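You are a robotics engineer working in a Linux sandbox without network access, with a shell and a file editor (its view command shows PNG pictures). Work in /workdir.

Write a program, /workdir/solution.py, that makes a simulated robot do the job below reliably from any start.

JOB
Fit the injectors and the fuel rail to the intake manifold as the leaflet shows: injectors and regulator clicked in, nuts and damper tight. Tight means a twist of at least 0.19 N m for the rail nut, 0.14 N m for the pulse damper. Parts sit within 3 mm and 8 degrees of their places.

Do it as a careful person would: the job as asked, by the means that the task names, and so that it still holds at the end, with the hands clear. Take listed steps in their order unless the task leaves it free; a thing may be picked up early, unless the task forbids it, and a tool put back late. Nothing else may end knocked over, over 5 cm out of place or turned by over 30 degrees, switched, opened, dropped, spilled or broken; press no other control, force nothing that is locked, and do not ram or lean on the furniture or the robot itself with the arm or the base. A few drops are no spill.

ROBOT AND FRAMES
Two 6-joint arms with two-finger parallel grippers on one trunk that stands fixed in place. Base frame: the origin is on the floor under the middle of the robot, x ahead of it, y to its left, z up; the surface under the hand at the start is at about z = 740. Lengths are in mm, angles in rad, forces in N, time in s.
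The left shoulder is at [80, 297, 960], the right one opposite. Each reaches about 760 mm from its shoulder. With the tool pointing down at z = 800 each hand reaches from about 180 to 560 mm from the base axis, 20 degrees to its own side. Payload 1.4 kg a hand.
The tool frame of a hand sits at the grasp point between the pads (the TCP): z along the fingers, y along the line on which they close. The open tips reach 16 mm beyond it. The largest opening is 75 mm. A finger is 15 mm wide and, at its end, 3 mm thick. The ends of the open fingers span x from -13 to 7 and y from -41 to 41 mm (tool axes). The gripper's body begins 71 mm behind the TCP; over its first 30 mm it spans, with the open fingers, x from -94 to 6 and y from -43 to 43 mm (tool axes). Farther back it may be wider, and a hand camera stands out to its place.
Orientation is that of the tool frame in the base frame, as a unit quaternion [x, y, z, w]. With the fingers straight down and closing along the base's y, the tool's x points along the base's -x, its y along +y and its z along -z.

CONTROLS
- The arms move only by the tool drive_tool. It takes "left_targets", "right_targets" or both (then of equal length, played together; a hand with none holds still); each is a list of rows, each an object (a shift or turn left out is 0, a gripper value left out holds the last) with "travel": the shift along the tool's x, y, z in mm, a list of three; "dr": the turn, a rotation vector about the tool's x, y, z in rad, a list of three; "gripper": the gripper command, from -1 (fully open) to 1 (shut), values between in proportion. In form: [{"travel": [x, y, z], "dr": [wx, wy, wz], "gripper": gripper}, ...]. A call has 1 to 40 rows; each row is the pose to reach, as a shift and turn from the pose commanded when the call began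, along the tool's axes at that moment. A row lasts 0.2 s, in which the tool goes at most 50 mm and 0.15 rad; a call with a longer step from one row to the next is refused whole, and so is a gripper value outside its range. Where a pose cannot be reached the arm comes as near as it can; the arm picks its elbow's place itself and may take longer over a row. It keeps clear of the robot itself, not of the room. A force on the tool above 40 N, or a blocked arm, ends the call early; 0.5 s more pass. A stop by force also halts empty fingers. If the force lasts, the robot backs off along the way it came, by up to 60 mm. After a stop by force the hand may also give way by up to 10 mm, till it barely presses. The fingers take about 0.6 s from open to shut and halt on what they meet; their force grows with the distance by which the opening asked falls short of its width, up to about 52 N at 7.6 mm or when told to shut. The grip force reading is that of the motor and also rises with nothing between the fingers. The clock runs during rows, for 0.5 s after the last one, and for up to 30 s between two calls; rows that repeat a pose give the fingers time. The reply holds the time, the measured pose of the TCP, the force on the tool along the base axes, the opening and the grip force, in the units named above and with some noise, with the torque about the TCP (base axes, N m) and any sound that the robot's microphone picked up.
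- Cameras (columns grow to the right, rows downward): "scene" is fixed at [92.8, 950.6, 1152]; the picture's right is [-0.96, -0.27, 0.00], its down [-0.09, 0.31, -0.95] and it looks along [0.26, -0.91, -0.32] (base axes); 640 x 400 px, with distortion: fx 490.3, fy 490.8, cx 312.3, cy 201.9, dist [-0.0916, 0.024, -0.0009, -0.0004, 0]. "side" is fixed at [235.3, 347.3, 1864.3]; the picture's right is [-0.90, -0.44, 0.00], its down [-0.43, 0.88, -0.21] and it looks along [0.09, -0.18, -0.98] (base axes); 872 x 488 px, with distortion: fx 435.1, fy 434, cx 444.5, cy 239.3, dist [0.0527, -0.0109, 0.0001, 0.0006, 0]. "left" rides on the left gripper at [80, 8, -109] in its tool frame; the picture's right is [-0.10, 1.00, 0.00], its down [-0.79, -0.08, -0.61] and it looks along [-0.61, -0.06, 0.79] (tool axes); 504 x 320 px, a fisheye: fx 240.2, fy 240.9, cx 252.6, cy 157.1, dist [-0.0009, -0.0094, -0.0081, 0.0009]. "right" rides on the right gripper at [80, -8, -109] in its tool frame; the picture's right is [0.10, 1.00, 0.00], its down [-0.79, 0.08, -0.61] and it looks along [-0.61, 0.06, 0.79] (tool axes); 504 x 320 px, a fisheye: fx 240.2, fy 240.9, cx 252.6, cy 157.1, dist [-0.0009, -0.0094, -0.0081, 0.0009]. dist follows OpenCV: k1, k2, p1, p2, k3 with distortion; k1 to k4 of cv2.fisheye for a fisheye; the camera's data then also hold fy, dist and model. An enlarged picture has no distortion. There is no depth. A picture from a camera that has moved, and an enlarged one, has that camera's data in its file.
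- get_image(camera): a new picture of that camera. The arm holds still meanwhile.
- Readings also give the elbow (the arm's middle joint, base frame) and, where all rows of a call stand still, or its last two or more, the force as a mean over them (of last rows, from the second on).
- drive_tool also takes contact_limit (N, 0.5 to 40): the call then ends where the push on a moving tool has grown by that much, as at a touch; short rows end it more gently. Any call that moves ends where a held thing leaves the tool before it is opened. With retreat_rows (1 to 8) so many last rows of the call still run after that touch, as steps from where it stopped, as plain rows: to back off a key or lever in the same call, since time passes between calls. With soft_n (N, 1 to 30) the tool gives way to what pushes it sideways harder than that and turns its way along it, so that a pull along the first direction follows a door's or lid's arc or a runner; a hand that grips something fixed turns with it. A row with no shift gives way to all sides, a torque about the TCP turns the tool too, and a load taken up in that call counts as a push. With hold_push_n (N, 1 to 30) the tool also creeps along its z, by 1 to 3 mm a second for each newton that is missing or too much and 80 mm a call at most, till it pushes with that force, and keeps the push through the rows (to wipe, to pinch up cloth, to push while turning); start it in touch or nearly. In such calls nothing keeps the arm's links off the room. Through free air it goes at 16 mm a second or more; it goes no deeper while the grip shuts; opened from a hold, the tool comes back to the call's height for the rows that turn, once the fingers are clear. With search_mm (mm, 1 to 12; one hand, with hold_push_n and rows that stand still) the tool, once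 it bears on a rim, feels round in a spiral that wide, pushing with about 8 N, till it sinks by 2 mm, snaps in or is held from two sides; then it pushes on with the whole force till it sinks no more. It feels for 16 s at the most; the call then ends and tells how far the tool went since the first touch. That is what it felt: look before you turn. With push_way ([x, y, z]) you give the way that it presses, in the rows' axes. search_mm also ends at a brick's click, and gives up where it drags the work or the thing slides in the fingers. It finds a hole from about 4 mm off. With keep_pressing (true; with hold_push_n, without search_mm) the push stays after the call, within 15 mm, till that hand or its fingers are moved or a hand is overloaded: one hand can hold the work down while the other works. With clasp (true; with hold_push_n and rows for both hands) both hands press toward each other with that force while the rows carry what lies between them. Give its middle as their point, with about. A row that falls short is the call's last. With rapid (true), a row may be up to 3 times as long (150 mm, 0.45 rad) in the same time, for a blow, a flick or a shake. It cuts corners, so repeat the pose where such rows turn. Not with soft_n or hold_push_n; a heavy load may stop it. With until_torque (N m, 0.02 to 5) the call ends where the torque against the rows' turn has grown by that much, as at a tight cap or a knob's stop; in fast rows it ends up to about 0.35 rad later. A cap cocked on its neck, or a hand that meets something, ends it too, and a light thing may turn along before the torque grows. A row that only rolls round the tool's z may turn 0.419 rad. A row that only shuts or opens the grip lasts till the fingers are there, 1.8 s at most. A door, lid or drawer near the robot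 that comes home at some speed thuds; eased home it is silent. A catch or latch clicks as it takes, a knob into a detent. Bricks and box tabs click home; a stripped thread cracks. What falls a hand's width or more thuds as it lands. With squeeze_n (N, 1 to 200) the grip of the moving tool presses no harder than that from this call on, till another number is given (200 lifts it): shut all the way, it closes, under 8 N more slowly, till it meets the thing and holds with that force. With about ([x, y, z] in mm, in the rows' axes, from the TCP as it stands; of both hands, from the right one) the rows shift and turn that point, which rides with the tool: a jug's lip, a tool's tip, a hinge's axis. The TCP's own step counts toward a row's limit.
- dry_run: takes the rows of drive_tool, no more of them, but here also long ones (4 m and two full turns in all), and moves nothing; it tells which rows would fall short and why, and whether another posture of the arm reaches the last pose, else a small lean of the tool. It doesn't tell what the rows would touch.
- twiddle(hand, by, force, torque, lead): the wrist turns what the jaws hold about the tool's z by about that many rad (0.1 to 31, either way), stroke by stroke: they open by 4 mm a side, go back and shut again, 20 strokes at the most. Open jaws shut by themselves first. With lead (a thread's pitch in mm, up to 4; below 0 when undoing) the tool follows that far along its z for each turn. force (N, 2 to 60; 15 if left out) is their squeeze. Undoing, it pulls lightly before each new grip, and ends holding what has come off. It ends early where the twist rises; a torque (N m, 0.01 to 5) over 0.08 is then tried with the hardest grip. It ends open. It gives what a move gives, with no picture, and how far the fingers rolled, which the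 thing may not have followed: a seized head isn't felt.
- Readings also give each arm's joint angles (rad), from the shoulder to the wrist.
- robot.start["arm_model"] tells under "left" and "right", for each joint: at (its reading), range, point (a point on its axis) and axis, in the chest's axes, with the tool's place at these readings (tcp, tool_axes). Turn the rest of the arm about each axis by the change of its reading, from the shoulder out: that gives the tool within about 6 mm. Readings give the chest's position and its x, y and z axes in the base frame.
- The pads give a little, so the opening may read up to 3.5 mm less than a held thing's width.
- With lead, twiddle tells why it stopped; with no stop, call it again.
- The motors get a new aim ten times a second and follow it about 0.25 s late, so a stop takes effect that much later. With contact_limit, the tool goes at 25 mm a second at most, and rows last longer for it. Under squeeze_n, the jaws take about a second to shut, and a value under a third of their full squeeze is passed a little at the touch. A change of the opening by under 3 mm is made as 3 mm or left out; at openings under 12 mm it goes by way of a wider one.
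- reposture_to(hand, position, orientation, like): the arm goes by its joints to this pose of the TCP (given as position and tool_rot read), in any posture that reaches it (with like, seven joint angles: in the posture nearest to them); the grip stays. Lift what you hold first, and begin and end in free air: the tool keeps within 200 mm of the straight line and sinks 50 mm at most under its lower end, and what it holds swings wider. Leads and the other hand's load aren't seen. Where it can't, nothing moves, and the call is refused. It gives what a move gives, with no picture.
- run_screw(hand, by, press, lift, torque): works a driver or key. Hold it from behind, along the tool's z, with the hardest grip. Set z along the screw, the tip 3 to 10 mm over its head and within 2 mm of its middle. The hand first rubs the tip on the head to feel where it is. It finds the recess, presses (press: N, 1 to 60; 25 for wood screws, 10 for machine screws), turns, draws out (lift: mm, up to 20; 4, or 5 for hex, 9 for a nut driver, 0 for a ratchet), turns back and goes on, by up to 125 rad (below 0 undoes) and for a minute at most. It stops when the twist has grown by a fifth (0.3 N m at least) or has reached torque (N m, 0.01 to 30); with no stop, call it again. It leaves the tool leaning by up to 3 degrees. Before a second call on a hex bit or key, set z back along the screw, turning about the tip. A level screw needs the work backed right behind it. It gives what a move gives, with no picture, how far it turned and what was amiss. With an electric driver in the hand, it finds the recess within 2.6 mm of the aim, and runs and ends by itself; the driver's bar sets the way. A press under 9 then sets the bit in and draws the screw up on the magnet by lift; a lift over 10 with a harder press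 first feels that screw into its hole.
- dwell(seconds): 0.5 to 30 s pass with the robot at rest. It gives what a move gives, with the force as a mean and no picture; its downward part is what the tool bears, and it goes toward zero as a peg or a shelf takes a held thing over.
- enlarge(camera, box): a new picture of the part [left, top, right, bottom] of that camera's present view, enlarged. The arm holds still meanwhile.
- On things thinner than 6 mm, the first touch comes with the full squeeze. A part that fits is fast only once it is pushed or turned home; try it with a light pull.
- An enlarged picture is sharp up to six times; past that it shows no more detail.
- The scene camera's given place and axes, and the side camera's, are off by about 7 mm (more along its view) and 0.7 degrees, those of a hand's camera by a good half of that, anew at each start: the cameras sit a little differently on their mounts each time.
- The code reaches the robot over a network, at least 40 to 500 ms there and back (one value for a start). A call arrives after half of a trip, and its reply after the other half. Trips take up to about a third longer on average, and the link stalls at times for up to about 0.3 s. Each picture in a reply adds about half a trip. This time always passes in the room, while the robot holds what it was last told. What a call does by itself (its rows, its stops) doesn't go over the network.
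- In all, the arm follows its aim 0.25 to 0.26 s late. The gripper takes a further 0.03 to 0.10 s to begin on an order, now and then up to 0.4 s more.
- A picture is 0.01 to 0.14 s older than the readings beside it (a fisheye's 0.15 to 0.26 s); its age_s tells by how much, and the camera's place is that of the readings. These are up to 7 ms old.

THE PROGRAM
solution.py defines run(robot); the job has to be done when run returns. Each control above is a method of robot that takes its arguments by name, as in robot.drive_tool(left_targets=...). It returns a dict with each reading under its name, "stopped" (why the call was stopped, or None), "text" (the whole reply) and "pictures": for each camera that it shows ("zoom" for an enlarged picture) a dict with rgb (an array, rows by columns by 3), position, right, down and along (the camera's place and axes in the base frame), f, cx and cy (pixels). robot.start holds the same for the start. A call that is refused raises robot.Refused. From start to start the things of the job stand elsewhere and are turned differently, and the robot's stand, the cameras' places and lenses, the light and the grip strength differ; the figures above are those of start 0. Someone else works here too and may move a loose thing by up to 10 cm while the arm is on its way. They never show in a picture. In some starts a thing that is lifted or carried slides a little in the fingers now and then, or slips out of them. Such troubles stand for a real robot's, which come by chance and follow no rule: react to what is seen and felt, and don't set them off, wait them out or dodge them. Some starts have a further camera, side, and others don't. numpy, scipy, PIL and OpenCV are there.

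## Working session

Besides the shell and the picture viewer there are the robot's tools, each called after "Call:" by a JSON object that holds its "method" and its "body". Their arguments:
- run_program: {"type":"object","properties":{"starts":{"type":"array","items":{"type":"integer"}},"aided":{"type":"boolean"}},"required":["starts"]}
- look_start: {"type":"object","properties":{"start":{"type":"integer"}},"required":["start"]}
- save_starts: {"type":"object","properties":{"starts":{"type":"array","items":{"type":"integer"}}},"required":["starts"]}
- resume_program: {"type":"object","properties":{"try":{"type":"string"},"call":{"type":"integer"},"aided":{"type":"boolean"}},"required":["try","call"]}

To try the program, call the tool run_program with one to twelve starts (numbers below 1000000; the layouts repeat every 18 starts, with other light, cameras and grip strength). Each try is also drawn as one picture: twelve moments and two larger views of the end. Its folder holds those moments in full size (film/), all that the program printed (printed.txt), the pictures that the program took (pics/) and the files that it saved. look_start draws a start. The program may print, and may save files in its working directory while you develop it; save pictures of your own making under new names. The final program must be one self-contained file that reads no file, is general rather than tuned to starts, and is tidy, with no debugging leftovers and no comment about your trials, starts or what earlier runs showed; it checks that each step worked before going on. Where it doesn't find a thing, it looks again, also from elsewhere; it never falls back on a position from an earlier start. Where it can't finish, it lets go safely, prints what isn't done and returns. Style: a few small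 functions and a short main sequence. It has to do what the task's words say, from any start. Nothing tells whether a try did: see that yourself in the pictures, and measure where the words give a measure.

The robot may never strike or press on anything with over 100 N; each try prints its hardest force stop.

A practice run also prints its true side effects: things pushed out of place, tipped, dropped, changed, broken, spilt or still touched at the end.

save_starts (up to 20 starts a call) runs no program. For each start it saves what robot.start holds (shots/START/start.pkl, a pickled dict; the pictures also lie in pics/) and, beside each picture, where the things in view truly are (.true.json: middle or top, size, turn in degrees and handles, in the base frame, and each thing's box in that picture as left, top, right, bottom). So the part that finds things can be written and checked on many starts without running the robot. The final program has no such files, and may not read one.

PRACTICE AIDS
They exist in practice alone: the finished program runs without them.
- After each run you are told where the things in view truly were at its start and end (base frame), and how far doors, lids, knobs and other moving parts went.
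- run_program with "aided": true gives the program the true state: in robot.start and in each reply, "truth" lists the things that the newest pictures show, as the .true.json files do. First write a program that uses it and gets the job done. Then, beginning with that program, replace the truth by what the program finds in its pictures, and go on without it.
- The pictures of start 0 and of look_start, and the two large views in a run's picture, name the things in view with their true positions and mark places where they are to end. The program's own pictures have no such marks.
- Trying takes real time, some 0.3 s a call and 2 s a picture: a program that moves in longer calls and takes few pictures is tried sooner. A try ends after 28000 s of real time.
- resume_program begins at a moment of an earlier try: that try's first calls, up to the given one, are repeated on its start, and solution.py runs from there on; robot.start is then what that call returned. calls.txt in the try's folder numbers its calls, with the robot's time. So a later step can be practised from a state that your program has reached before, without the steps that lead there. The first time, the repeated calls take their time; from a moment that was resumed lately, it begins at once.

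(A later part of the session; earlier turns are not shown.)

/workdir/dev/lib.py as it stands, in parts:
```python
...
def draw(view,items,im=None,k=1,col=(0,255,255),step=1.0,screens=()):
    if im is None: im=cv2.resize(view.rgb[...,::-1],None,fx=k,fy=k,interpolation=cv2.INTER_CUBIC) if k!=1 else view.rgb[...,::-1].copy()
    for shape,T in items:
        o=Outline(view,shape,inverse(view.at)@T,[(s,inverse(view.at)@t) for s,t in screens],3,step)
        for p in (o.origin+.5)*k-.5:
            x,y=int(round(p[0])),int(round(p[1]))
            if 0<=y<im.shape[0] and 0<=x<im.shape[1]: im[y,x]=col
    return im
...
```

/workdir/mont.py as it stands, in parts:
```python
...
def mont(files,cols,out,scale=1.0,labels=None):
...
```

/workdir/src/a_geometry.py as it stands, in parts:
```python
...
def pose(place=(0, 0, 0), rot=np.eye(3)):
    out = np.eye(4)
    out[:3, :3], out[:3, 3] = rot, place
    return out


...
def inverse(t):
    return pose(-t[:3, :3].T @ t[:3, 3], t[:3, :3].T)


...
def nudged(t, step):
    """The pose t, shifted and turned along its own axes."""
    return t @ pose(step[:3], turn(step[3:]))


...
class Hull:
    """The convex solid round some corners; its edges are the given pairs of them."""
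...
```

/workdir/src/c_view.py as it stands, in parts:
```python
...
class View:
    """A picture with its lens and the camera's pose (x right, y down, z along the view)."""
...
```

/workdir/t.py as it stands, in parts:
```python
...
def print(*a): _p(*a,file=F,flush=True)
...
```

```bash
cd /workdir; cat src/c_view.py dev/lib.py dev/k1.py dev/k2.py kin.py base.py mont.py
```

```text
# ---------------------------------------------------------------- pictures

class View:
    """A picture with its lens and the camera's pose (x right, y down, z along the view)."""

    def __init__(self, picture):
        self.rgb = np.ascontiguousarray(picture["rgb"])
        self.model = picture.get("model", "pinhole")
        self.dist = np.asarray(picture.get("dist", np.zeros(5)), float)
        self.focal = np.array([picture["f"], picture.get("fy", picture["f"])], float)
        self.centre = np.array([picture["cx"], picture["cy"]], float)
        self.size = np.array(self.rgb.shape[1::-1])
        self.given = frame(picture["position"], picture["along"], np.asarray(picture["right"], float))
        self.at = self.given
        self.smooth = cv2.GaussianBlur(np.log(self.rgb.astype(np.float32) + 12), (0, 0), 0.8)

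    def pixels(self, local):
        """Where points given in the camera's frame show."""
        k, flat, z = self.dist, local[..., :2], local[..., 2:]
        r = np.maximum(norm(flat, axis=-1, keepdims=True), 1e-9)
        if self.model == "fisheye":
            a = np.minimum(np.arctan2(r, z), 1.45)
            return flat / r * a * np.polyval([k[3], k[2], k[1], k[0], 1], a * a) * self.focal + self.centre
        flat = flat / np.maximum(z, 0.2 * r)
        r2 = np.minimum((flat ** 2).sum(-1, keepdims=True), 2.0)
        skew = 2 * flat * (flat @ k[[3, 2]])[..., None] + r2 * k[[3, 2]]
        return (flat * (1 + k[0] * r2 + k[1] * r2 ** 2) + skew) * self.focal + self.centre

    def project(self, points):
        return self.pixels(apply(inverse(self.at), points))

    def rays(self, pixels):
        flat = (np.asarray(pixels, float).reshape(-1, 1, 2) - self.centre) / self.focal
        if self.model == "fisheye":
            flat = cv2.fisheye.undistortPoints(flat, np.eye(3), self.dist)
        else:
            flat = cv2.undistortPoints(flat, np.eye(3), self.dist)
        return unit(np.c_[flat[:, 0], np.ones(len(flat))]) @ self.at[:3, :3].T

    def on_level(self, pixels, z):
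        rays = self.rays(pixels)
        return self.at[:3, 3] + rays * ((z - self.at[2, 3]) / np.minimum(rays[:, 2:], -1e-3))

    def inside(self, pixels, margin=0):
        ok = ((pixels >= margin) & (pixels <= self.size - 1 - margin)).all(-1)
        if self.model == "fisheye":
            ok &= norm(pixels - self.centre, axis=-1) < 0.485 * self.size[0] - margin
        return ok


def sample(image, pixels):
    p = pixels.astype(np.float32)
    return cv2.remap(image, p[..., 0], p[..., 1], cv2.INTER_LINEAR, borderMode=cv2.BORDER_REPLICATE)


class Outline:
    """The visible edges of a shape in a view, each with the picture's edges that lie near it."""

    def __init__(self, view, shape, local, screens, span, step):
        eye = inverse(local)[:3, 3]
        parts = [solid.outline(eye, step) for solid in shape]
        points, tangents = (np.vstack([part[i] for part in parts]) for i in (0, 1))
        self.index = np.flatnonzero(view.inside(view.pixels(apply(local, points)), 3))
        self.index = self.index[~hidden(shape, points[self.index], eye)]
        for screen, screen_local in screens:
            back = inverse(screen_local)
            self.index = self.index[~hidden(screen, apply(back @ local, points[self.index]), back[:3, 3])]
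        self.view, self.points = view, points[self.index]
        self.origin = view.pixels(apply(local, self.points))
        along = unit(view.pixels(apply(local, self.points + 0.1 * tangents[self.index])) - self.origin)
        self.normal = along[:, ::-1] * [1, -1]
        self.offset, self.strength = np.zeros((2, len(self.points), 4))
        if len(self.points):
            self.search(along, int(span) + 2)

    def search(self, along, span):
        steps = np.arange(-span, span + 1)
        line = self.origin[:, None] + steps[None, :, None] * self.normal[:, None]
        profile = sum(sample(self.view.smooth, line + k * along[:, None]) for k in (-1.5, 0, 1.5)) / 3
        slope = norm(profile[:, 2:] - profile[:, :-2], axis=-1) * self.view.inside(line[:, 1:-1], 1)
        before, here, after = slope[:, :-2], slope[:, 1:-1], slope[:, 2:]
        peaks = np.where((here > before) & (here >= after), here, 0)
        exact = steps[2:-2] + 0.5 * (before - after) / np.minimum(before - 2 * here + after, -1e-6)
        best = np.argsort(-peaks, axis=1)[:, :4]
        peaks = np.take_along_axis(peaks, best, 1)
        self.offset = np.take_along_axis(exact, best, 1) * (peaks > 0)
        self.strength = peaks ** 2 / (peaks ** 2 + 0.15 ** 2) * np.sqrt(peaks / (peaks[:, :1] + 1e-6))

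    def moved(self, local):
        return ((self.view.pixels(apply(local, self.points)) - self.origin) * self.normal).sum(1)

    def pull(self, moved, sigma):
        """Each point's way to the picture's edge, and how sure that is."""
        gap = self.offset - moved[:, None]
        weight = self.strength * np.exp(-0.5 * (gap / sigma) ** 2)
        total = weight.sum(1)
        return (weight * gap).sum(1) / (total + 1e-9), total / (total + 0.15)


def fit(place, spread, schedule, step=2.0):
    """Adjusts numbers, which are zero give or take their spread, till shapes lie on the pictures' edges.

    place(numbers) lists (view, shape, its pose in the camera's frame, what may hide it). Returns the
    numbers, their covariance and the outlines, each with the sureness of its points.
    """
    spread = np.asarray(spread, float)
    x, eye = np.zeros(len(spread)), np.eye(len(spread))
    for span, sigma in schedule:
        outlines = [Outline(*item, span, step) for item in place(x * spread)]
        slope = np.array([np.concatenate([o.moved(item[2]) for o, item in zip(outlines, place((x + e) * spread))])
                          for e in eye * 1e-3]).T * 1e3
        cuts, move = np.cumsum([len(o.points) for o in outlines])[:-1], np.zeros(len(x))
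        for width in np.geomspace(max(span / 2, sigma), sigma, 10):
            pulls = [o.pull(m, width) for o, m in zip(outlines, np.split(slope @ move, cuts))]
            gap, sure = (np.concatenate(column) for column in zip(*pulls))
            weight = 0.3 * sure / width ** 2
            stiffness = slope.T @ (slope * weight[:, None]) + eye
            move += np.linalg.solve(stiffness, slope.T @ (weight * gap) - x - move)
        x += move
    for outline, (_, sure) in zip(outlines, pulls):
        outline.sure = sure
    return x * spread, np.linalg.inv(stiffness) * np.outer(spread, spread), outlines
import glob,pickle,sys,os,json
sys.path.insert(0,'/workdir')
from mont import mont
for f in sorted(glob.glob('/workdir/src/*.py')): exec(compile(open(f).read(),f,'exec'))
np.set_printoptions(suppress=True,precision=2,linewidth=170)
def draw(view,items,im=None,k=1,col=(0,255,255),step=1.0,screens=()):
    if im is None: im=cv2.resize(view.rgb[...,::-1],None,fx=k,fy=k,interpolation=cv2.INTER_CUBIC) if k!=1 else view.rgb[...,::-1].copy()
    for shape,T in items:
        o=Outline(view,shape,inverse(view.at)@T,[(s,inverse(view.at)@t) for s,t in screens],3,step)
        for p in (o.origin+.5)*k-.5:
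            x,y=int(round(p[0])),int(round(p[1]))
            if 0<=y<im.shape[0] and 0<=x<im.shape[1]: im[y,x]=col
    return im
def tri(obs):
    A=np.zeros((3,3));b=np.zeros(3)
    for v,p in obs:
        r=v.rays([p])[0];M=np.eye(3)-np.outer(r,r);A+=M;b+=M@v.at[:3,3]
    x=np.linalg.solve(A,b)
    return x,[round(float(norm(v.project(x)-p)),1) for v,p in obs]
from lib import *
s,L=pickle.load(open('/workdir/runs/004_start0/log.pkl','rb'))
W=[(MANIFOLD,pose([424.4,1,740])),(RAIL,pose([299.5,39,754])),(SEAL_BOARD,pose([512.5,343.5,740]))]
def edgemaps(v,blur):
    gx=cv2.Sobel(v.smooth,cv2.CV_32F,1,0)/4;gy=cv2.Sobel(v.smooth,cv2.CV_32F,0,1)/4
    out=[]
    for a in np.arange(8)*np.pi/8:
        g=norm(gx*np.cos(a)+gy*np.sin(a),axis=-1);m=np.sqrt((gx**2+gy**2).sum(-1))+1e-6
        e=(g/m)**6*m*m/(m*m+.2**2);e=cv2.GaussianBlur(e.astype('f4'),(0,0),blur);out.append(e-cv2.GaussianBlur(e,(0,0),12))
    return np.array(out)
out=[];ims=[]
for i in range(11,67,2):
    v=View(L[i]['pic']);z=View(L[i+1]['pic'])
    O=[(Outline(v,sh,inverse(v.at)@T,[],3,5),inverse(v.at)@T) for sh,T in W]
    P=np.vstack([apply(l,o.points) for o,l in O]);N=np.vstack([o.normal for o,l in O]);b=np.round(np.arctan2(N[:,1],N[:,0])/np.pi*8).astype(int)%8
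    E=edgemaps(v,1.8);G=np.array(list(itertools.product(np.arange(-.14,.141,.012),np.arange(-.14,.141,.012),np.arange(-.12,.121,.03))))
    Q=np.einsum('gji,nj->gni',Rotation.from_rotvec(G).as_matrix(),P);px=v.pixels(Q);ok=v.inside(px);px=np.clip(px.round().astype(int),0,v.size-1)
    sc=(E[b[None],px[...,1],px[...,0]]*ok).sum(1);best=None;seen=[]
    for g in np.argsort(-sc)[:200]:
        if any(norm(G[g]-h)<.04 for h in seen):continue
        seen.append(G[g])
        if len(seen)>4:break
        T0=nudged(v.given,np.r_[0,0,0,G[g]])
        x,C,o=fit(lambda x:[(v,sh,inverse(nudged(T0,x))@T,[]) for sh,T in W],[12]*3+[.05]*3,[(8,2),(5,1),(3,.7)],3)
        q=sum(a.sure.sum() for a in o)
        if best is None or q>best[0]:best=(q,nudged(T0,x),sum(len(a.sure) for a in o))
    T0=best[1]
    x,C,o=fit(lambda x:[(u,sh,inverse(nudged(T0,x))@T,[]) for sh,T in W for u in (v,z)],[12]*3+[.05]*3,[(4,1),(3,.7)],2)
    v.at=z.at=nudged(T0,x);d=difference(v.given,v.at)
    print(i,L[i]['side'],round(best[0]/best[2],2),d[:3],np.degrees(d[3:]),np.sqrt(np.diag(C))[:3])
    out.append((L[i]['side'],L[i]['read'],v.given,v.at,C));ims.append(draw(v,W,step=2)[:200])
pickle.dump(out,open('/tmp/k1.pkl','wb'));mont(ims,4,'/tmp/a.png')
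from lib import *
from kin import Kin,J
from scipy.optimize import least_squares
s,L=pickle.load(open('/workdir/runs/004_start0/log.pkl','rb'))
data=pickle.load(open('/tmp/k1.pkl','rb'))
for side in ('right','left'):
    K=Kin(s,side);D=[d for d in data if d[0]==side]
    Q=np.array([d[1][side+'_joint angles'] for d in D])[:,J]
    TR=[pose(d[1][side+'_position'],Rotation.from_quat(d[1][side+'_tool_rot']).as_matrix()) for d in D]
    print('fk vs read',np.abs([difference(t,pose(*K.fk(q))) for t,q in zip(TR,Q)]).max(0)*[1,1,1,57,57,57])
    M=[inverse(t)@d[2] for t,d in zip(TR,D)]
    print('mount spread',np.std([difference(M[0],m) for m in M],0)*[1,1,1,57,57,57]);M0=M[0];print(M0)
    def torque(q):
        p,R,P,A=K.fk(q,True)
        pts=[(P[1]+P[2])/2,(P[2]+P[3])/2,P[4],P[5]+R[:,2]*30];m=[1.4,1.0,.5,.9];first=[1,2,3,5]
        return np.array([sum(mm*A[j]@np.cross(c-P[j],[0,0,-9.8e-3]) for c,mm,f in zip(pts,m,first) if f>=j) for j in range(6)])
    TQ=np.array([torque(q) for q in Q])
    def model(x,i):
        dq=x[:6]+x[12:18]*TQ[i]+x[24:30]*(Q[i]-Q.mean(0))+x[30:36]*np.tanh(TQ[i]/.05)+x[36:42]*np.sign(Q[i]-Q[i-1])
        return pose(x[18:21],turn(x[21:24]))@nudged(pose(*K.fk(Q[i]+dq))@inverse(pose(*K.fk(Q[i])))@D[i][2],x[6:12])
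    for name,use in (('base',[1,1,0,1,0,0,0]),('+grav',[1,1,1,1,0,0,0]),('+scale',[1,1,1,1,1,0,0]),('+lash',[1,1,1,1,0,1,0]),('+dir',[1,1,1,1,0,0,1]),('all',[1]*7)):
        pr=np.r_[[.02,.02,.02,.06,.06,.06],[3]*3,[.006]*3,[.005]*6,[15]*3,[.02]*3,[.02]*6,[.01]*6,[.01]*6]*(np.repeat(use,6)+1e-6)
        f=lambda x:np.array([difference(D[i][3],model(x*pr,i)) for i in range(len(D))])
        r=least_squares(lambda x:np.r_[(f(x)/[.4,.4,.4,.002,.002,.002]).ravel(),x],np.zeros(42))
        print(side,name,np.sqrt((f(r.x)**2).mean(0))*[1,1,1,57,57,57])
        if name=='+grav':print(np.c_[f(r.x)*[1,1,1,57,57,57],Q,TQ[:,1:5]])
        if name in('+grav','all'):print((r.x*pr).reshape(-1,6)*np.array([[57]*6,[1,1,1,57,57,57],[57]*6,[1,1,1,57,57,57],[57]*6,[57]*6,[57]*6]))
import numpy as np
from scipy.spatial.transform import Rotation as Rot
from scipy.optimize import least_squares
J=[0,1,3,4,5,6]
class Kin:
    def __init__(s,start,side):
        m=start['arm_model'][side];c=np.array(start['chest position'])
        s.at=np.array(m['at'])[J];s.lim=np.array(m['range'])[J];s.pt=np.array(m['point'])[J]+c
        s.ax=np.array(m['axis'])[J];s.ax/=np.linalg.norm(s.ax,axis=1)[:,None]
        s.p=np.array(m['tcp'])+c;u,_,v=np.linalg.svd(np.array(m['tool_axes']).T);s.R=u@v
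    def fk(s,q,full=False):
        R=np.eye(3);t=np.zeros(3);P=[];A=[]
        for a,p,d in zip(s.ax,s.pt,q-s.at):
            P.append(R@p+t);A.append(R@a)
            Q=Rot.from_rotvec(a*d).as_matrix();t=t+R@(p-Q@p);R=R@Q
        if full: return R@s.p+t,R@s.R,np.array(P),np.array(A)
        return R@s.p+t,R@s.R
    def ik(s,p,R,q=None):
        q=s.at.copy() if q is None else q.copy()
        for i in range(60):
            a,B,P,A=s.fk(q,True)
            e=np.r_[p-a,200*Rot.from_matrix(R@B.T).as_rotvec()]
            if np.linalg.norm(e)<.05:break
            Jm=np.vstack([np.cross(A,a-P).T,200*A.T])
            d=np.linalg.solve(Jm.T@Jm+25*np.eye(6),Jm.T@e)
            q=np.clip(q+d*min(1,.4/np.abs(d).max()),s.lim[:,0],s.lim[:,1])
        return q,np.linalg.norm(e)
import numpy as np, cv2, pickle
from scipy.spatial.transform import Rotation as Rot
def rv(v): return Rot.from_rotvec(v).as_matrix()
def Rz(a): return rv([0,0,a])
def Ry(a): return rv([0,a,0])
def Rx(a): return rv([a,0,0])
DOWN=np.diag([-1.,1,-1])
class H:
    def __init__(s,robot,side):
        s.r=robot;s.side=side;s.last=robot.start;s.log=[]
    def pose(s):
        return np.array(s.last[s.side+'_position']),Rot.from_quat(s.last[s.side+'_tool_rot']).as_matrix()
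    def rows(s,p,R,step=30,astep=0.12):
        p0,R0=s.pose()
        t=R0.T@(np.array(p,float)-p0);w=Rot.from_matrix(R0.T@R).as_rotvec()
        n=int(max(1,np.ceil(np.linalg.norm(t)/step),np.ceil(np.linalg.norm(w)/astep)))
        return [dict(travel=list(t*k/n),dr=list(w*k/n)) for k in range(1,n+1)]
    def drive(s,rows,**k):
        s.last=s.r.drive_tool(**{s.side+'_targets':rows},**k);return s.last
    def go(s,p,R,it=1,**k):
        for i in range(it):
            s.drive(s.rows(p,R),**k)
            q,Q=s.pose()
            print('go',np.round(q-p,1),np.round(np.degrees(Rot.from_matrix(Q@R.T).as_rotvec()),2),s.last['stopped'],s.last['time_s'],s.last[s.side+'_force'])
    def grip(s,g,**k): return s.drive([dict(gripper=g)],**k)
import sys,cv2,numpy as np
def mont(files,cols,out,scale=1.0,labels=None):
    ims=[cv2.imread(f) if isinstance(f,str) else f for f in files]
    ims=[cv2.resize(i,None,fx=scale,fy=scale,interpolation=cv2.INTER_AREA if scale<1 else cv2.INTER_CUBIC) if scale!=1 else i.copy() for i in ims]
    h=max(i.shape[0] for i in ims);w=max(i.shape[1] for i in ims)
    rows=(len(ims)+cols-1)//cols
    M=np.zeros((rows*h,cols*w,3),np.uint8)
    for k,i in enumerate(ims):
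        lab=labels[k] if labels else (files[k].split('/')[-1][:-4] if isinstance(files[k],str) else str(k))
        cv2.putText(i,str(lab),(3,14),0,0.5,(0,255,255),1)
        M[k//cols*h:k//cols*h+i.shape[0],k%cols*w:k%cols*w+i.shape[1]]=i
    cv2.imwrite(out,M)
if __name__=='__main__':
    mont(sys.argv[4:],int(sys.argv[2]),sys.argv[1],float(sys.argv[3]))
```

View /workdir/start0/pics/000_side.png

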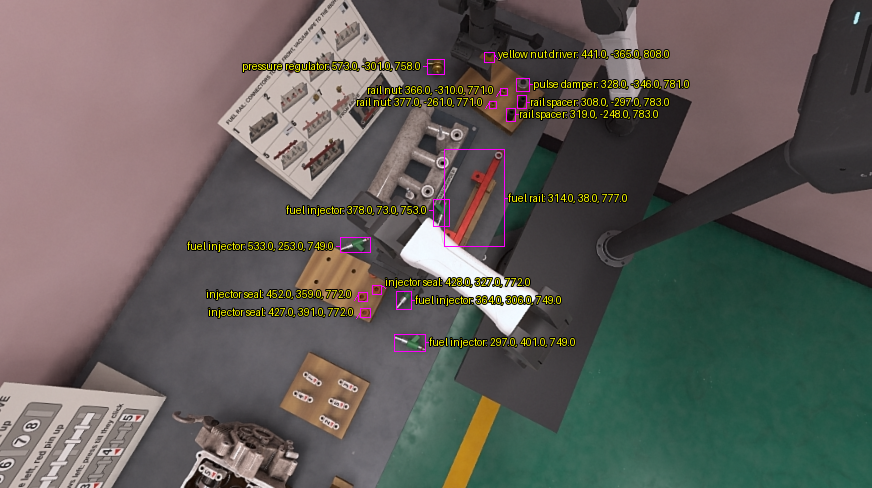

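View /workdir/start0/pics/000_scene.png

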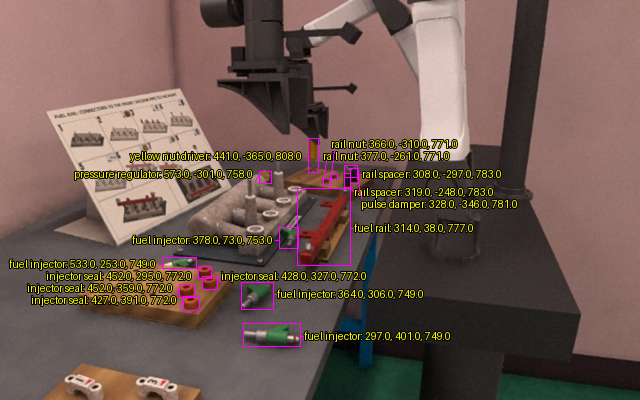

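```bash
cd /workdir; ls runs/00*/pics | head -60; python3 - <<'E'
import json,glob
for s in range(18):
    seen={}
    for f in sorted(glob.glob(f'shots/{s}/pics/*.true.json')):
        d=json.load(open(f))
        if s==0 and f.endswith('side.true.json'): print(json.dumps(d)[:2500])
E
cat runs/004_start0/calls.txt | head -20
```

```text
runs/002_start0/pics:
000_left.json
000_left.png
000_right.json
000_right.png
000_scene.json
000_scene.png
000_side.json
000_side.png
001_zoom.json
001_zoom.png
002_zoom.json
002_zoom.png
003_zoom.json
003_zoom.png
004_zoom.json
004_zoom.png

runs/003_start14/pics:
000_left.json
000_left.png
000_right.json
000_right.png
000_scene.json
000_scene.png
000_side.json
000_side.png
005_right.json
005_right.png
009_right.json
009_right.png
010_zoom.json
010_zoom.png
011_zoom.json
011_zoom.png
012_zoom.json
012_zoom.png
013_zoom.json
013_zoom.png
014_zoom.json
014_zoom.png
015_zoom.json
015_zoom.png
017_zoom.json
017_zoom.png
018_zoom.json
018_zoom.png

runs/004_start0/pics:
000_left.json
000_left.png
000_right.json
000_right.png
000_scene.json
000_scene.png
000_side.json
000_side.png
005_zoom.json
005_zoom.png
006_zoom.json
{"time_s": 0.0, "things": [{"name": "injector seal", "centre": [427.0, 391.0, 772.0], "size": [22.0, 22.0, 13.0], "yaw": -90.0, "tilt": 0, "foot_top_z": [766.0, 779.0], "box": [360, 308, 370, 317]}, {"name": "injector seal", "centre": [452.0, 359.0, 772.0], "size": [22.0, 22.0, 13.0], "yaw": -90.0, "tilt": 0, "foot_top_z": [766.0, 779.0], "box": [358, 292, 367, 301]}, {"name": "injector seal", "centre": [428.0, 327.0, 772.0], "size": [22.0, 22.0, 13.0], "yaw": -90.0, "tilt": 0, "foot_top_z": [766.0, 779.0], "box": [372, 285, 381, 294]}, {"name": "injector seal", "centre": [452.0, 295.0, 772.0], "size": [22.0, 22.0, 13.0], "yaw":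 -90.0, "tilt": 0, "foot_top_z": [766.0, 779.0]}, {"name": "rail spacer", "centre": [319.0, -248.0, 783.0], "size": [19.0, 19.0, 34.0], "yaw": -103.0, "tilt": 0, "foot_top_z": [766.0, 800.0], "box": [506, 108, 515, 121]}, {"name": "rail spacer", "centre": [308.0, -297.0, 783.0], "size": [19.0, 19.0, 34.0], "yaw": -103.0, "tilt": 0, "foot_top_z": [766.0, 800.0], "box": [517, 95, 526, 108]}, {"name": "fuel rail", "centre": [314.0, 38.0, 777.0], "size": [360.0, 49.0, 47.0], "yaw": -90.0, "tilt": 0, "foot_top_z": [754.0, 801.0], "box": [444, 149, 504, 246]}, {"name": "fuel injector", "centre": [364.0, 306.0, 749.0], "size": [20.0, 37.0, 80.0], "yaw": -13.0, "tilt": 90, "foot_top_z": [738.0, 761.0], "box": [396, 291, 411, 309]}, {"name": "fuel injector", "centre": [533.0, 253.0, 749.0], "size": [20.0, 37.0, 80.0], "yaw": -42.0, "tilt": 90, "foot_top_z": [738.0, 761.0], "box": [340, 237, 370, 252]}, {"name": "fuel injector", "centre": [297.0, 401.0, 749.0], "size": [20.0, 37.0, 80.0], "yaw": -86.0, "tilt": 90, "foot_top_z": [738.0, 761.0], "box": [394, 334, 425, 351]}, {"name": "fuel injector", "centre": [378.0, 73.0, 753.0], "size": [20.0, 37.0, 80.0], "yaw": -173.0, "tilt": 90, "foot_top_z": [737.0, 768.0], "box": [433, 199, 449, 226]}, {"name": "rail nut", "centre": [377.0, -261.0, 771.0], "size": [17.0, 17.0, 10.0], "yaw": -103.0, "tilt": 0, "foot_top_z": [766.0, 776.0], "box": [489, 101, 496, 108]}, {"name": "rail nut", "centre": [366.0, -310.0, 771.0], "size": [17.0, 17.0, 10.0], "yaw": -103.0, "tilt": 0, "foot_top_z": [766.0, 776.0], "box": [500, 88, 507, 95]}, {"name": "pressure regulator", "centre": [573.0, -301.0, 758.0], "size": [50.0, 35.0, 43.0], "yaw": 25.0, "tilt": 104, "foot_top_z": [735.0, 780.0], "box": [427, 59, 444, 74]}, {"name": "pulse damper", "centre":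 [328.0, -346.0, 781.0], "size": [32.0, 31.0, 30.0], "yaw": -103
1 1.5 s drive_tool
2 3.7 s drive_tool
3 5.8 s drive_tool
4 6.1 s enlarge
5 6.5 s enlarge
6 7.0 s enlarge
7 7.4 s enlarge
8 7.8 s enlarge
9 8.2 s enlarge
10 8.6 s enlarge
11 9.0 s enlarge
12 9.4 s enlarge
13 9.8 s enlarge
14 10.3 s enlarge
15 14.2 s drive_tool
16 15.2 s drive_tool
17 15.5 s get_image
18 15.9 s enlarge
19 18.6 s drive_tool
20 19.6 s drive_tool
```

```bash
cd /workdir; python3 mont.py /tmp/a.png 3 0.8 runs/003_start14/pics/01[0-5]_zoom.png; ls runs/005_start0/pics/*.png | wc -l; python3 - <<'E'
import pickle
s,L=pickle.load(open('/workdir/runs/005_start0/log.pkl','rb'))
for i,l in enumerate(L): print(i,l['side'],l.get('tag'),l['box'],l['pic']['rgb'].shape, l['read'][l['side']+'_position'] if l['side'] in('left','right') else '')
E
```

```text
46
0 left L None (320, 504, 3) [359.7, 230.5, 899.9]
1 scene hand [np.float64(89.25810108300266), np.float64(23.08649889818426), np.float64(429.86336411045056), np.float64(235.96478829033921)] (397, 640, 3) 
2 scene finger [np.float64(197.57593673972363), np.float64(138.6121005280329), np.float64(324.82116922409176), np.float64(218.140370830763)] (397, 640, 3) 
3 scene hand [np.float64(89.25810108300266), np.float64(23.08649889818426), np.float64(429.86336411045056), np.float64(235.96478829033921)] (397, 640, 3) 
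4 scene finger [np.float64(197.57593673972363), np.float64(138.6121005280329), np.float64(324.82116922409176), np.float64(218.140370830763)] (397, 640, 3) 
5 left L None (320, 504, 3) [359.9, 230.2, 899.9]
6 scene hand [np.float64(106.54230176771904), np.float64(23.144161837333826), np.float64(439.4518661465133), np.float64(231.2126395740802)] (397, 640, 3) 
7 scene finger [np.float64(211.93886058430485), np.float64(136.05347039658267), np.float64(336.43523364842997), np.float64(213.86370356166088)] (397, 640, 3) 
8 scene hand [np.float64(106.54230176771904), np.float64(23.144161837333826), np.float64(439.4518661465133), np.float64(231.2126395740802)] (397, 640, 3) 
9 scene finger [np.float64(211.93886058430485), np.float64(136.05347039658267), np.float64(336.43523364842997), np.float64(213.86370356166088)] (397, 640, 3) 
10 left L None (320, 504, 3) [360.3, 229.9, 901.0]
11 scene hand [np.float64(96.69983348626818), np.float64(23.227835005959165), np.float64(431.513195256603), np.float64(232.48618611241847)] (397, 640, 3) 
12 scene finger [np.float64(202.98670457586772), np.float64(136.81704853728144), np.float64(328.16388022844035), np.float64(215.05278332013933)] (397, 640, 3) 
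13 scene hand [np.float64(96.69983348626818), np.float64(23.227835005959165), np.float64(431.513195256603), np.float64(232.48618611241847)] (397, 640, 3) 
14 scene finger [np.float64(202.98670457586772), np.float64(136.81704853728144), np.float64(328.16388022844035), np.float64(215.05278332013933)] (397, 640, 3) 
15 left L None (320, 504, 3) [359.7, 230.2, 900.9]
16 scene hand [np.float64(92.20491088378941), np.float64(22.579427777640902), np.float64(441.4205177673603), np.float64(240.83918207987273)] (397, 640, 3) 
17 scene finger [np.float64(203.1072470917672), np.float64(140.88292641749945), np.float64(333.4180412798666), np.float64(222.32717278506158)] (397, 640, 3) 
18 scene hand [np.float64(92.20491088378941), np.float64(22.579427777640902), np.float64(441.4205177673603), np.float64(240.83918207987273)] (397, 640, 3) 
19 scene finger [np.float64(203.1072470917672), np.float64(140.88292641749945), np.float64(333.4180412798666), np.float64(222.32717278506158)] (397, 640, 3) 
20 left wide None (320, 504, 3) [412.1, 305.7, 829.4]
21 left part [np.float64(169.4159618841704), np.float64(5.280395648329801), np.float64(310.51833689072225), np.float64(146.38277065488168)] (504, 504, 3) [412.1, 305.7, 829.4]
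22 left wide None (320, 504, 3) [365.5, 301.2, 839.4]
23 left part [np.float64(168.73875718948284), np.float64(4.512525854905121), np.float64(311.75806135209297), np.float64(147.53183001751523)] (504, 504, 3) [365.5, 301.2, 839.4]
24 left wide None (320, 504, 3) [380.6, 332.3, 834.0]
25 left part [np.float64(167.35630528337188), np.float64(4.599828543503705), np.float64(310.41233080837026), np.float64(147.6558540685021)] (504, 504, 3) [380.6, 332.3, 834.0]
26 left wide None (320, 504, 3) [499.7, 349.3, 846.1]
27 left part [np.float64(151.3019506621556), 0, np.float64(301.7976452262925), np.float64(130.79608484275587)] (504, 504, 3) [499.7, 349.3, 846.1]
28 right wide None (320, 504, 3) [584.5, -298.3, 933.5]
29 right part [np.float64(221.4857110361066), 0, np.float64(295.7074604545696), np.float64(61.36383009969995)] (504, 504, 3) [584.5, -298.3, 933.5]
30 right wide None (320, 504, 3) [563.8, -302.4, 923.3]
31 right part [np.float64(221.72049204970017), np.float64(20.974917479206027), np.float64(294.90090726725134), np.float64(94.15533269675717)] (504, 504, 3) [563.8, -302.4, 923.3]
32 right wide None (320, 504, 3) [561.9, -297.1, 915.0]
33 right part [np.float64(221.19798264415547), np.float64(26.877969006728847), np.float64(295.54271448569796), np.float64(101.2227008482713)] (504, 504, 3) [561.9, -297.1, 915.0]
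34 right wide None (320, 504, 3) [397.1, -266.7, 915.7]
35 right part [np.float64(210.9253065220306), np.float64(23.58201233751047), np.float64(308.81534188380874), np.float64(121.47204769928862)] (504, 504, 3) [397.1, -266.7, 915.7]
36 right wide None (320, 504, 3) [367.0, -330.9, 915.1]
37 right part [np.float64(209.97533506005212), np.float64(14.289418881775951), np.float64(308.2944481622869), np.float64(112.60853198401074)] (504, 504, 3) [367.0, -330.9, 915.1]
38 right wide None (320, 504, 3) [368.5, -277.0, 914.8]
39 right part [np.float64(188.57118791597986), np.float64(3.601132061122655), np.float64(330.817440429293), np.float64(145.84738457443578)] (504, 504, 3) [368.5, -277.0, 914.8]
40 right wide None (320, 504, 3) [311.5, -347.0, 914.5]
41 right part [np.float64(186.14839825605486), 0, np.float64(332.02627658869505), np.float64(143.05785451743333)] (504, 504, 3) [311.5, -347.0, 914.5]
```

View /tmp/a.png

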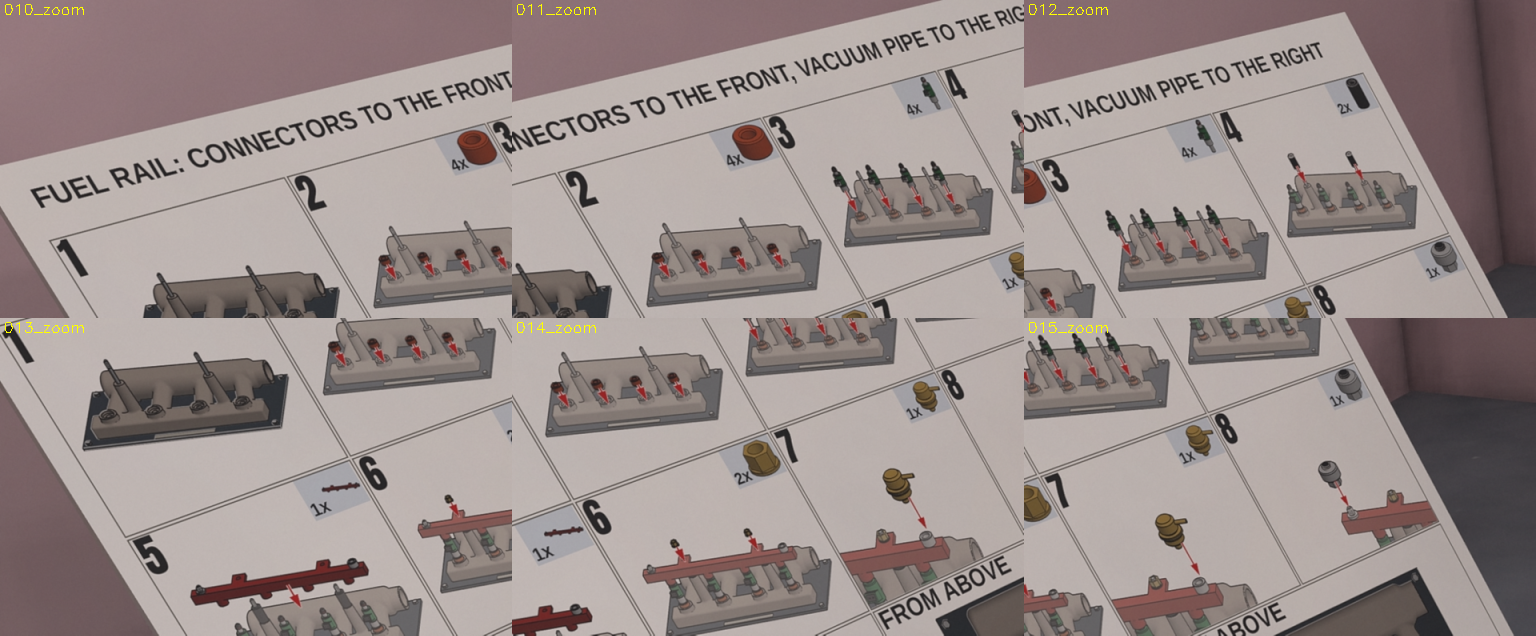

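```bash
cd /workdir; cat dev/g1.py; python3 - <<'E'
import sys; sys.path.insert(0,'dev')
from lib import *
s,L=pickle.load(open('/workdir/runs/004_start0/log.pkl','rb'))
print({k:v for k,v in L[67]['pic'].items() if k!='rgb'}); print({k:v for k,v in L[11]['pic'].items() if k!='rgb'})
print(s['arm_model']['left'])
ims=[l['pic']['rgb'][...,::-1].copy() for l in L[67:75]]
mont(ims,4,'/tmp/a.png',0.8)
E
```

```text
from lib import *
s,L=pickle.load(open('/workdir/runs/005_start0/log.pkl','rb'))
from kin import Kin,J
from scipy.optimize import least_squares
data=pickle.load(open('/tmp/k1.pkl','rb'))
def calib(side):
    K=Kin(s,side);D=[d for d in data if d[0]==side]
    def model(x,q,given): return pose(x[12:15],turn(x[15:18]))@nudged(pose(*K.fk(q+x[:6]))@inverse(pose(*K.fk(q)))@given,x[6:12])
    pr=np.r_[[.02,.02,.02,.06,.06,.06],[3]*3,[.006]*3,[15]*3,[.02]*3]
    f=lambda x:np.array([difference(d[3],model(x*pr,np.array(d[1][side+'_joint angles'])[J],d[2])) for d in D])
    x=least_squares(lambda x:np.r_[(f(x)/[.4,.4,.4,.002,.002,.002]).ravel(),x],np.zeros(18)).x*pr
    return lambda l,given=None:model(x,np.array(l['read'][side+'_joint angles'])[J],View(l['pic']).given if given is None else given)
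C={k:calib(k) for k in('left','right')}
MOUNT={'left':frame([80,8,-109],[-.61,-.06,.79],np.array([-.1,1,0])),'right':frame([80,-8,-109],[-.61,.06,.79],np.array([.1,1,0]))}
cam=np.array([-0.41,2.42,-0.18,0,0,0]);cam[3:]=np.load('/tmp/cam0.npy')[9:]
if __name__=='__main__':
    V={};T={}
    for i in (0,5,10,15):
        for j in range(1,5):
            v=View(L[i+j]['pic']);v.at=inverse(C['left'](L[i])@inverse(MOUNT['left']))@nudged(v.given,cam);V[i+j]=v
    I=[1,2,4,6,7,9,11,12,16]
    def o(x,y): return V[I[int(y//397)*3+int(x//640)]],np.array([x%640,y%397])
    def pl(p,ax,val):
        v,q=o(*p);r=v.rays([q])[0];c=v.at[:3,3];return c+r*(val-c[ax])/r[ax]
    print('tri',tri([o(1000,349),o(882,1141),o(1039,736)]),tri([o(1068,1099),o(790,736)]),tri([o(1115,868),o(709,476)]),tri([o(432,181),o(277,590),o(384,981),o(1650,968)]))
    for p in [(964,349),(1001,349),(992,105),(900,282),(840,222),(790,185),(730,163),(660,152),(660,120),(680,50),(1008,30)]: print('side',pl(p,1,42 if p[1]>200 else 48))
    for p in [(1618,319),(1653,319),(1650,90),(1560,255),(1500,198),(1440,158),(1330,132),(1315,60)]: print('side closed',pl(p,1,3 if p[1]>150 else 10))
    for p in [(710,480),(712,525),(775,675),(787,733),(778,492),(793,735),(1115,490),(1109,527),(1054,675),(1043,735),(1046,497),(1034,735),(772,425),(1057,425),(1550,735),(1565,735),(1541,495),(1559,495),(1477,525),(1621,527),(1535,680),(1575,680)]: print('front',pl(p,0,5))
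    for p in [(414,181),(450,181),(432,163),(432,199),(248,180),(314,180),(226,200),(226,228),(245,100),(303,100),(174,90),(180,150),(218,20),(315,70),(224,240),(343,235)]: print('hand',pl(p,1,0))
    for p in [(263,590),(293,590),(277,600),(341,600)]:print('cam',pl(p,0,85))
    for i in (1,3):print(L[i]['read']['left_finger_gap'])
{'position': array([ 230.2, -459.9, 1091.9]), 'right': array([-0.09,  1.  , -0.02]), 'down': array([0.65, 0.07, 0.76]), 'along': array([ 0.76,  0.06, -0.65]), 'f': 553.3, 'cx': 253.6, 'cy': 261.3, 'age_s': 0.251}
{'position': array([ 319.6, -133.4, 1011.7]), 'right': array([-0.39,  0.91,  0.14]), 'down': array([ 0.34, -0.  ,  0.94]), 'along': array([ 0.86,  0.41, -0.31]), 'f': 240.2, 'cx': 252.6, 'cy': 157.1, 'fy': 240.9, 'dist': array([-0.  , -0.01, -0.01,  0.  ]), 'model': 'fisheye', 'age_s': 0.24}
{'at': [0.159, 0.08168, 0.0, 1.56207, 1.49313, 1.56835, 0.15813], 'range': [[-2.58309, 3.01942], [-1.53589, 2.05949], [0.0, 0.0], [0.03491, 3.05433], [-1.53589, 1.53589], [0.03491, 3.10669], [-2.05949, 2.05949]], 'point': [[60.0, 300.0, -40.9], [79.7, 296.8, 0.0], [79.7, 296.8, 0.0], [101.0, 293.4, 263.1], [346.6, 254.0, 305.1], [385.9, 247.8, 231.3], [347.1, 253.9, 195.8]], 'axis': [[0.0, 0.0, -1.0], [0.1583, 0.9874, 0.0], [0.0, 0.0, 0.0], [0.1583, 0.9874, 0.0], [0.1583, 0.9874, 0.0], [0.9874, -0.1583, 0.0046], [-0.0042, 0.0031, 1.0]], 'slides': [False, False, False, False, False, False, False], 'tcp': [303.6, 253.5, 64.6], 'tool_axes': [[-1.0, 0.0008, -0.0042], [0.0008, 1.0, -0.0031], [0.0042, -0.0031, -1.0]]}
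```

View /tmp/a.png

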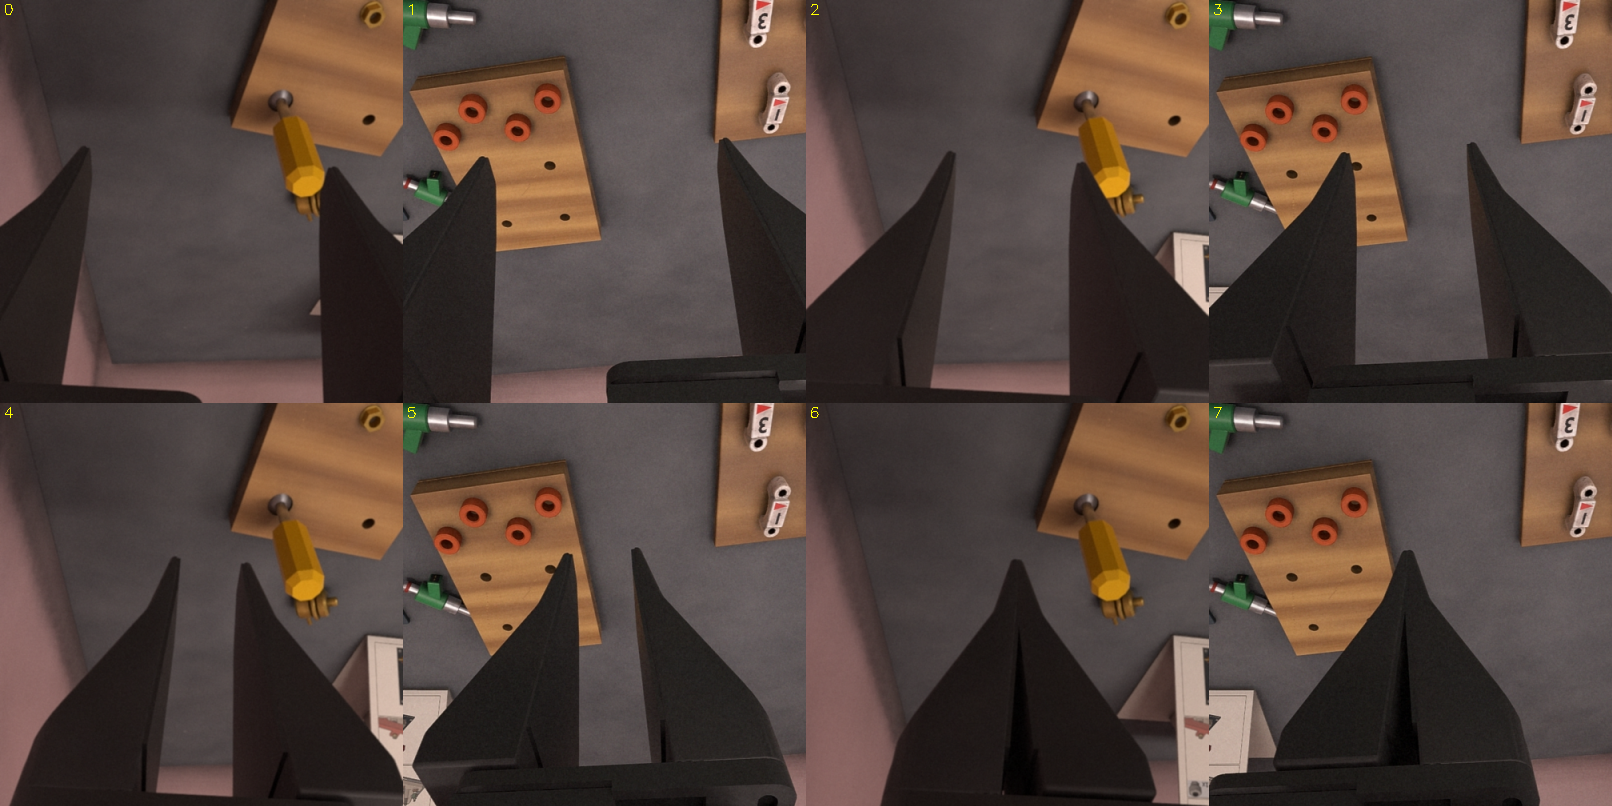

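```bash
cd /workdir; cat dev/dimfit.py; cat > dev/f1.py <<'E'
from lib import *
s,L=pickle.load(open('/workdir/runs/004_start0/log.pkl','rb'))
def rp(r,side): return pose(r[side+'_position'],Rotation.from_quat(r[side+'_tool_rot']).as_matrix())
V=[];M={}
for l in L[67:75]:
    v=View(l['pic']);side=l['side'];V.append((v,side,l['read'][side+'_finger_gap']))
    M[side]=inverse(rp(l['read'],side))@v.given
print(M,[g for _,_,g in V])
names=dict(zt=15.5,xb=-5,t0=2.5,z1=-2.5,t1=6.5,t2=23,xk=-23,xk2=-41,g=0,xf=7,i2=2.2)
def finger(p,gap,sg):
    f=p['xf'];h=gap/2+p['g']
    a=[[f,0,p['zt']],[f,p['t0'],p['zt']],[f,p['t1'],p['z1']],[f,0,p['z1']],[p['xb'],0,p['zt']],[p['xb'],p['t0'],p['zt']],[p['xk'],0,-8],[p['xk']+4,p['t1'],p['z1']]]
    b=[[f,0,p['z1']],[f,p['t1'],p['z1']],[f,p['t2'],-52],[f,p['i2'],-52],[p['xk'],0,-8],[p['xk2'],1,-28],[-60,3,-52],[-60,p['t2'],-52]]
    k=lambda c:(np.array(c)+[0,h,0])*[1,sg,1]
    return [Hull(k(a),[(0,1),(1,2),(0,3),(0,4),(4,6)]),Hull(k(b),[(1,2),(4,5)])]
keys=list(names);sp=[.01,3,1,3,2,3,4,5,1,.01,.01]
def place(x):
    p={k:names[k]+d for k,d in zip(keys,x[12:])}
    return [(v,finger(p,g,1)+finger(p,g,-1),inverse(nudged(M[sd],x[:6] if sd=='left' else x[6:12])),[]) for v,sd,g in V]
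x,C,o=fit(place,[3,3,3,.006,.006,.006]*2+sp,[(25,4),(12,2),(6,1),(4,.7)],1)
print(x[:12].reshape(2,6)*[1,1,1,57,57,57],{k:round(names[k]+d,2) for k,d in zip(keys,x[12:])},np.sqrt(np.diag(C)),[a.sure.mean().round(2) for a in o])
ims=[]
for v,sh,loc,_ in place(x):
    v.at=inverse(loc);im=cv2.resize(np.clip(v.rgb[150:400,:,::-1]*1.8,0,255).astype('u1'),None,fx=1.5,fy=1.5);full=np.zeros((756,756,3),'u1');full[225:600]=im
    ims.append(draw(v,[(sh,np.eye(4))],full,k=1.5)[225:600])
mont(ims,2,'/tmp/a.png')
E
cd dev; python3 f1.py
```

```text
from lib import *
def dimfit(place,x,prior,sched,step=2.0,verbose=True):
    """place(x)-> list of (view, shape, local, screens)"""
    x0=x.copy()
    for span,sig in sched:
        items=place(x);O=[Outline(v,sh,l,sc,span,step) for v,sh,l,sc in items]
        def moved(x):
            out=[]
            for o,n,(v,sh,l,sc) in zip(O,N,place(x)):
                eye=inverse(l)[:3,3];P=np.vstack([s.outline(eye,step)[0] for s in sh])
                if len(P)!=n: out.append(np.zeros(len(o.points)));continue
                out.append(((v.pixels(apply(l,P[o.index]))-o.origin)*o.normal).sum(1))
            return np.concatenate(out)
        N=[sum(len(s.outline(inverse(l)[:3,3],step)[0]) for s in sh) for v,sh,l,sc in items]
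        Jm=np.array([moved(x+np.eye(len(x))[i]*prior[i]*1e-3)/(1e-3) for i in range(len(x))]).T
        d=np.zeros(len(x));cut=np.cumsum([len(o.points) for o in O])[:-1]
        for sg in np.geomspace(max(span/2,sig),sig,12):
            pr=[o.pull(m,sg) for o,m in zip(O,np.split(Jm@d,cut))]
            g=np.concatenate([p[0] for p in pr]);w0=np.concatenate([p[1] for p in pr]);w=w0/sg**2*.5
            Hs=Jm.T@(Jm*w[:,None])+np.eye(len(x))
            d+=np.linalg.solve(Hs,Jm.T@(w*g)-(d+(x-x0)/prior))
        x=x+d*prior
        if verbose:print('span',span,'n',len(g),'w',round(w0.mean(),2),'rms',round(np.sqrt((w0*g*g).sum()/w0.sum()),2))
    return x,np.sqrt(np.diag(np.linalg.inv(Hs)))*prior
class D(dict):
    __getattr__=dict.__getitem__
{'right': array([[   0.1 ,   -0.79,   -0.61,   79.27],
       [   1.  ,    0.07,    0.06,   -8.44],
       [  -0.  ,   -0.61,    0.79, -109.88],
       [   0.  ,    0.  ,    0.  ,    1.  ]]), 'left': array([[  -0.1 ,   -0.79,   -0.61,   80.69],
       [   1.  ,   -0.08,   -0.06,    8.45],
       [   0.  ,   -0.61,    0.79, -109.87],
       [   0.  ,    0.  ,    0.  ,    1.  ]])} [75.1, 75.1, 38.1, 38.1, 18.9, 18.9, 0.0, 0.0]
[[ 0.76  0.75  2.3  -0.25 -0.11 -0.4 ]
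 [-0.79 -3.64  5.91 -0.12 -0.13  0.06]] {'zt': np.float64(15.5), 'xb': np.float64(-5.0), 't0': np.float64(2.5), 'z1': np.float64(-2.5), 't1': np.float64(6.5), 't2': np.float64(23.0), 'xk': np.float64(-23.0), 'xk2': np.float64(-41.0), 'g': np.float64(0.0), 'xf': np.float64(7.0), 'i2': np.float64(2.2)} [0.14 0.18 0.11 0.   0.   0.   0.15 0.2  0.1  0.   0.   0.   0.01 3.   1.   3.   2.   3.   4.   5.   1.   0.01 0.01] [np.float64(0.59), np.float64(0.63), np.float64(0.52), np.float64(0.53), np.float64(0.43), np.float64(0.46), np.float64(0.17), np.float64(0.26)]
```

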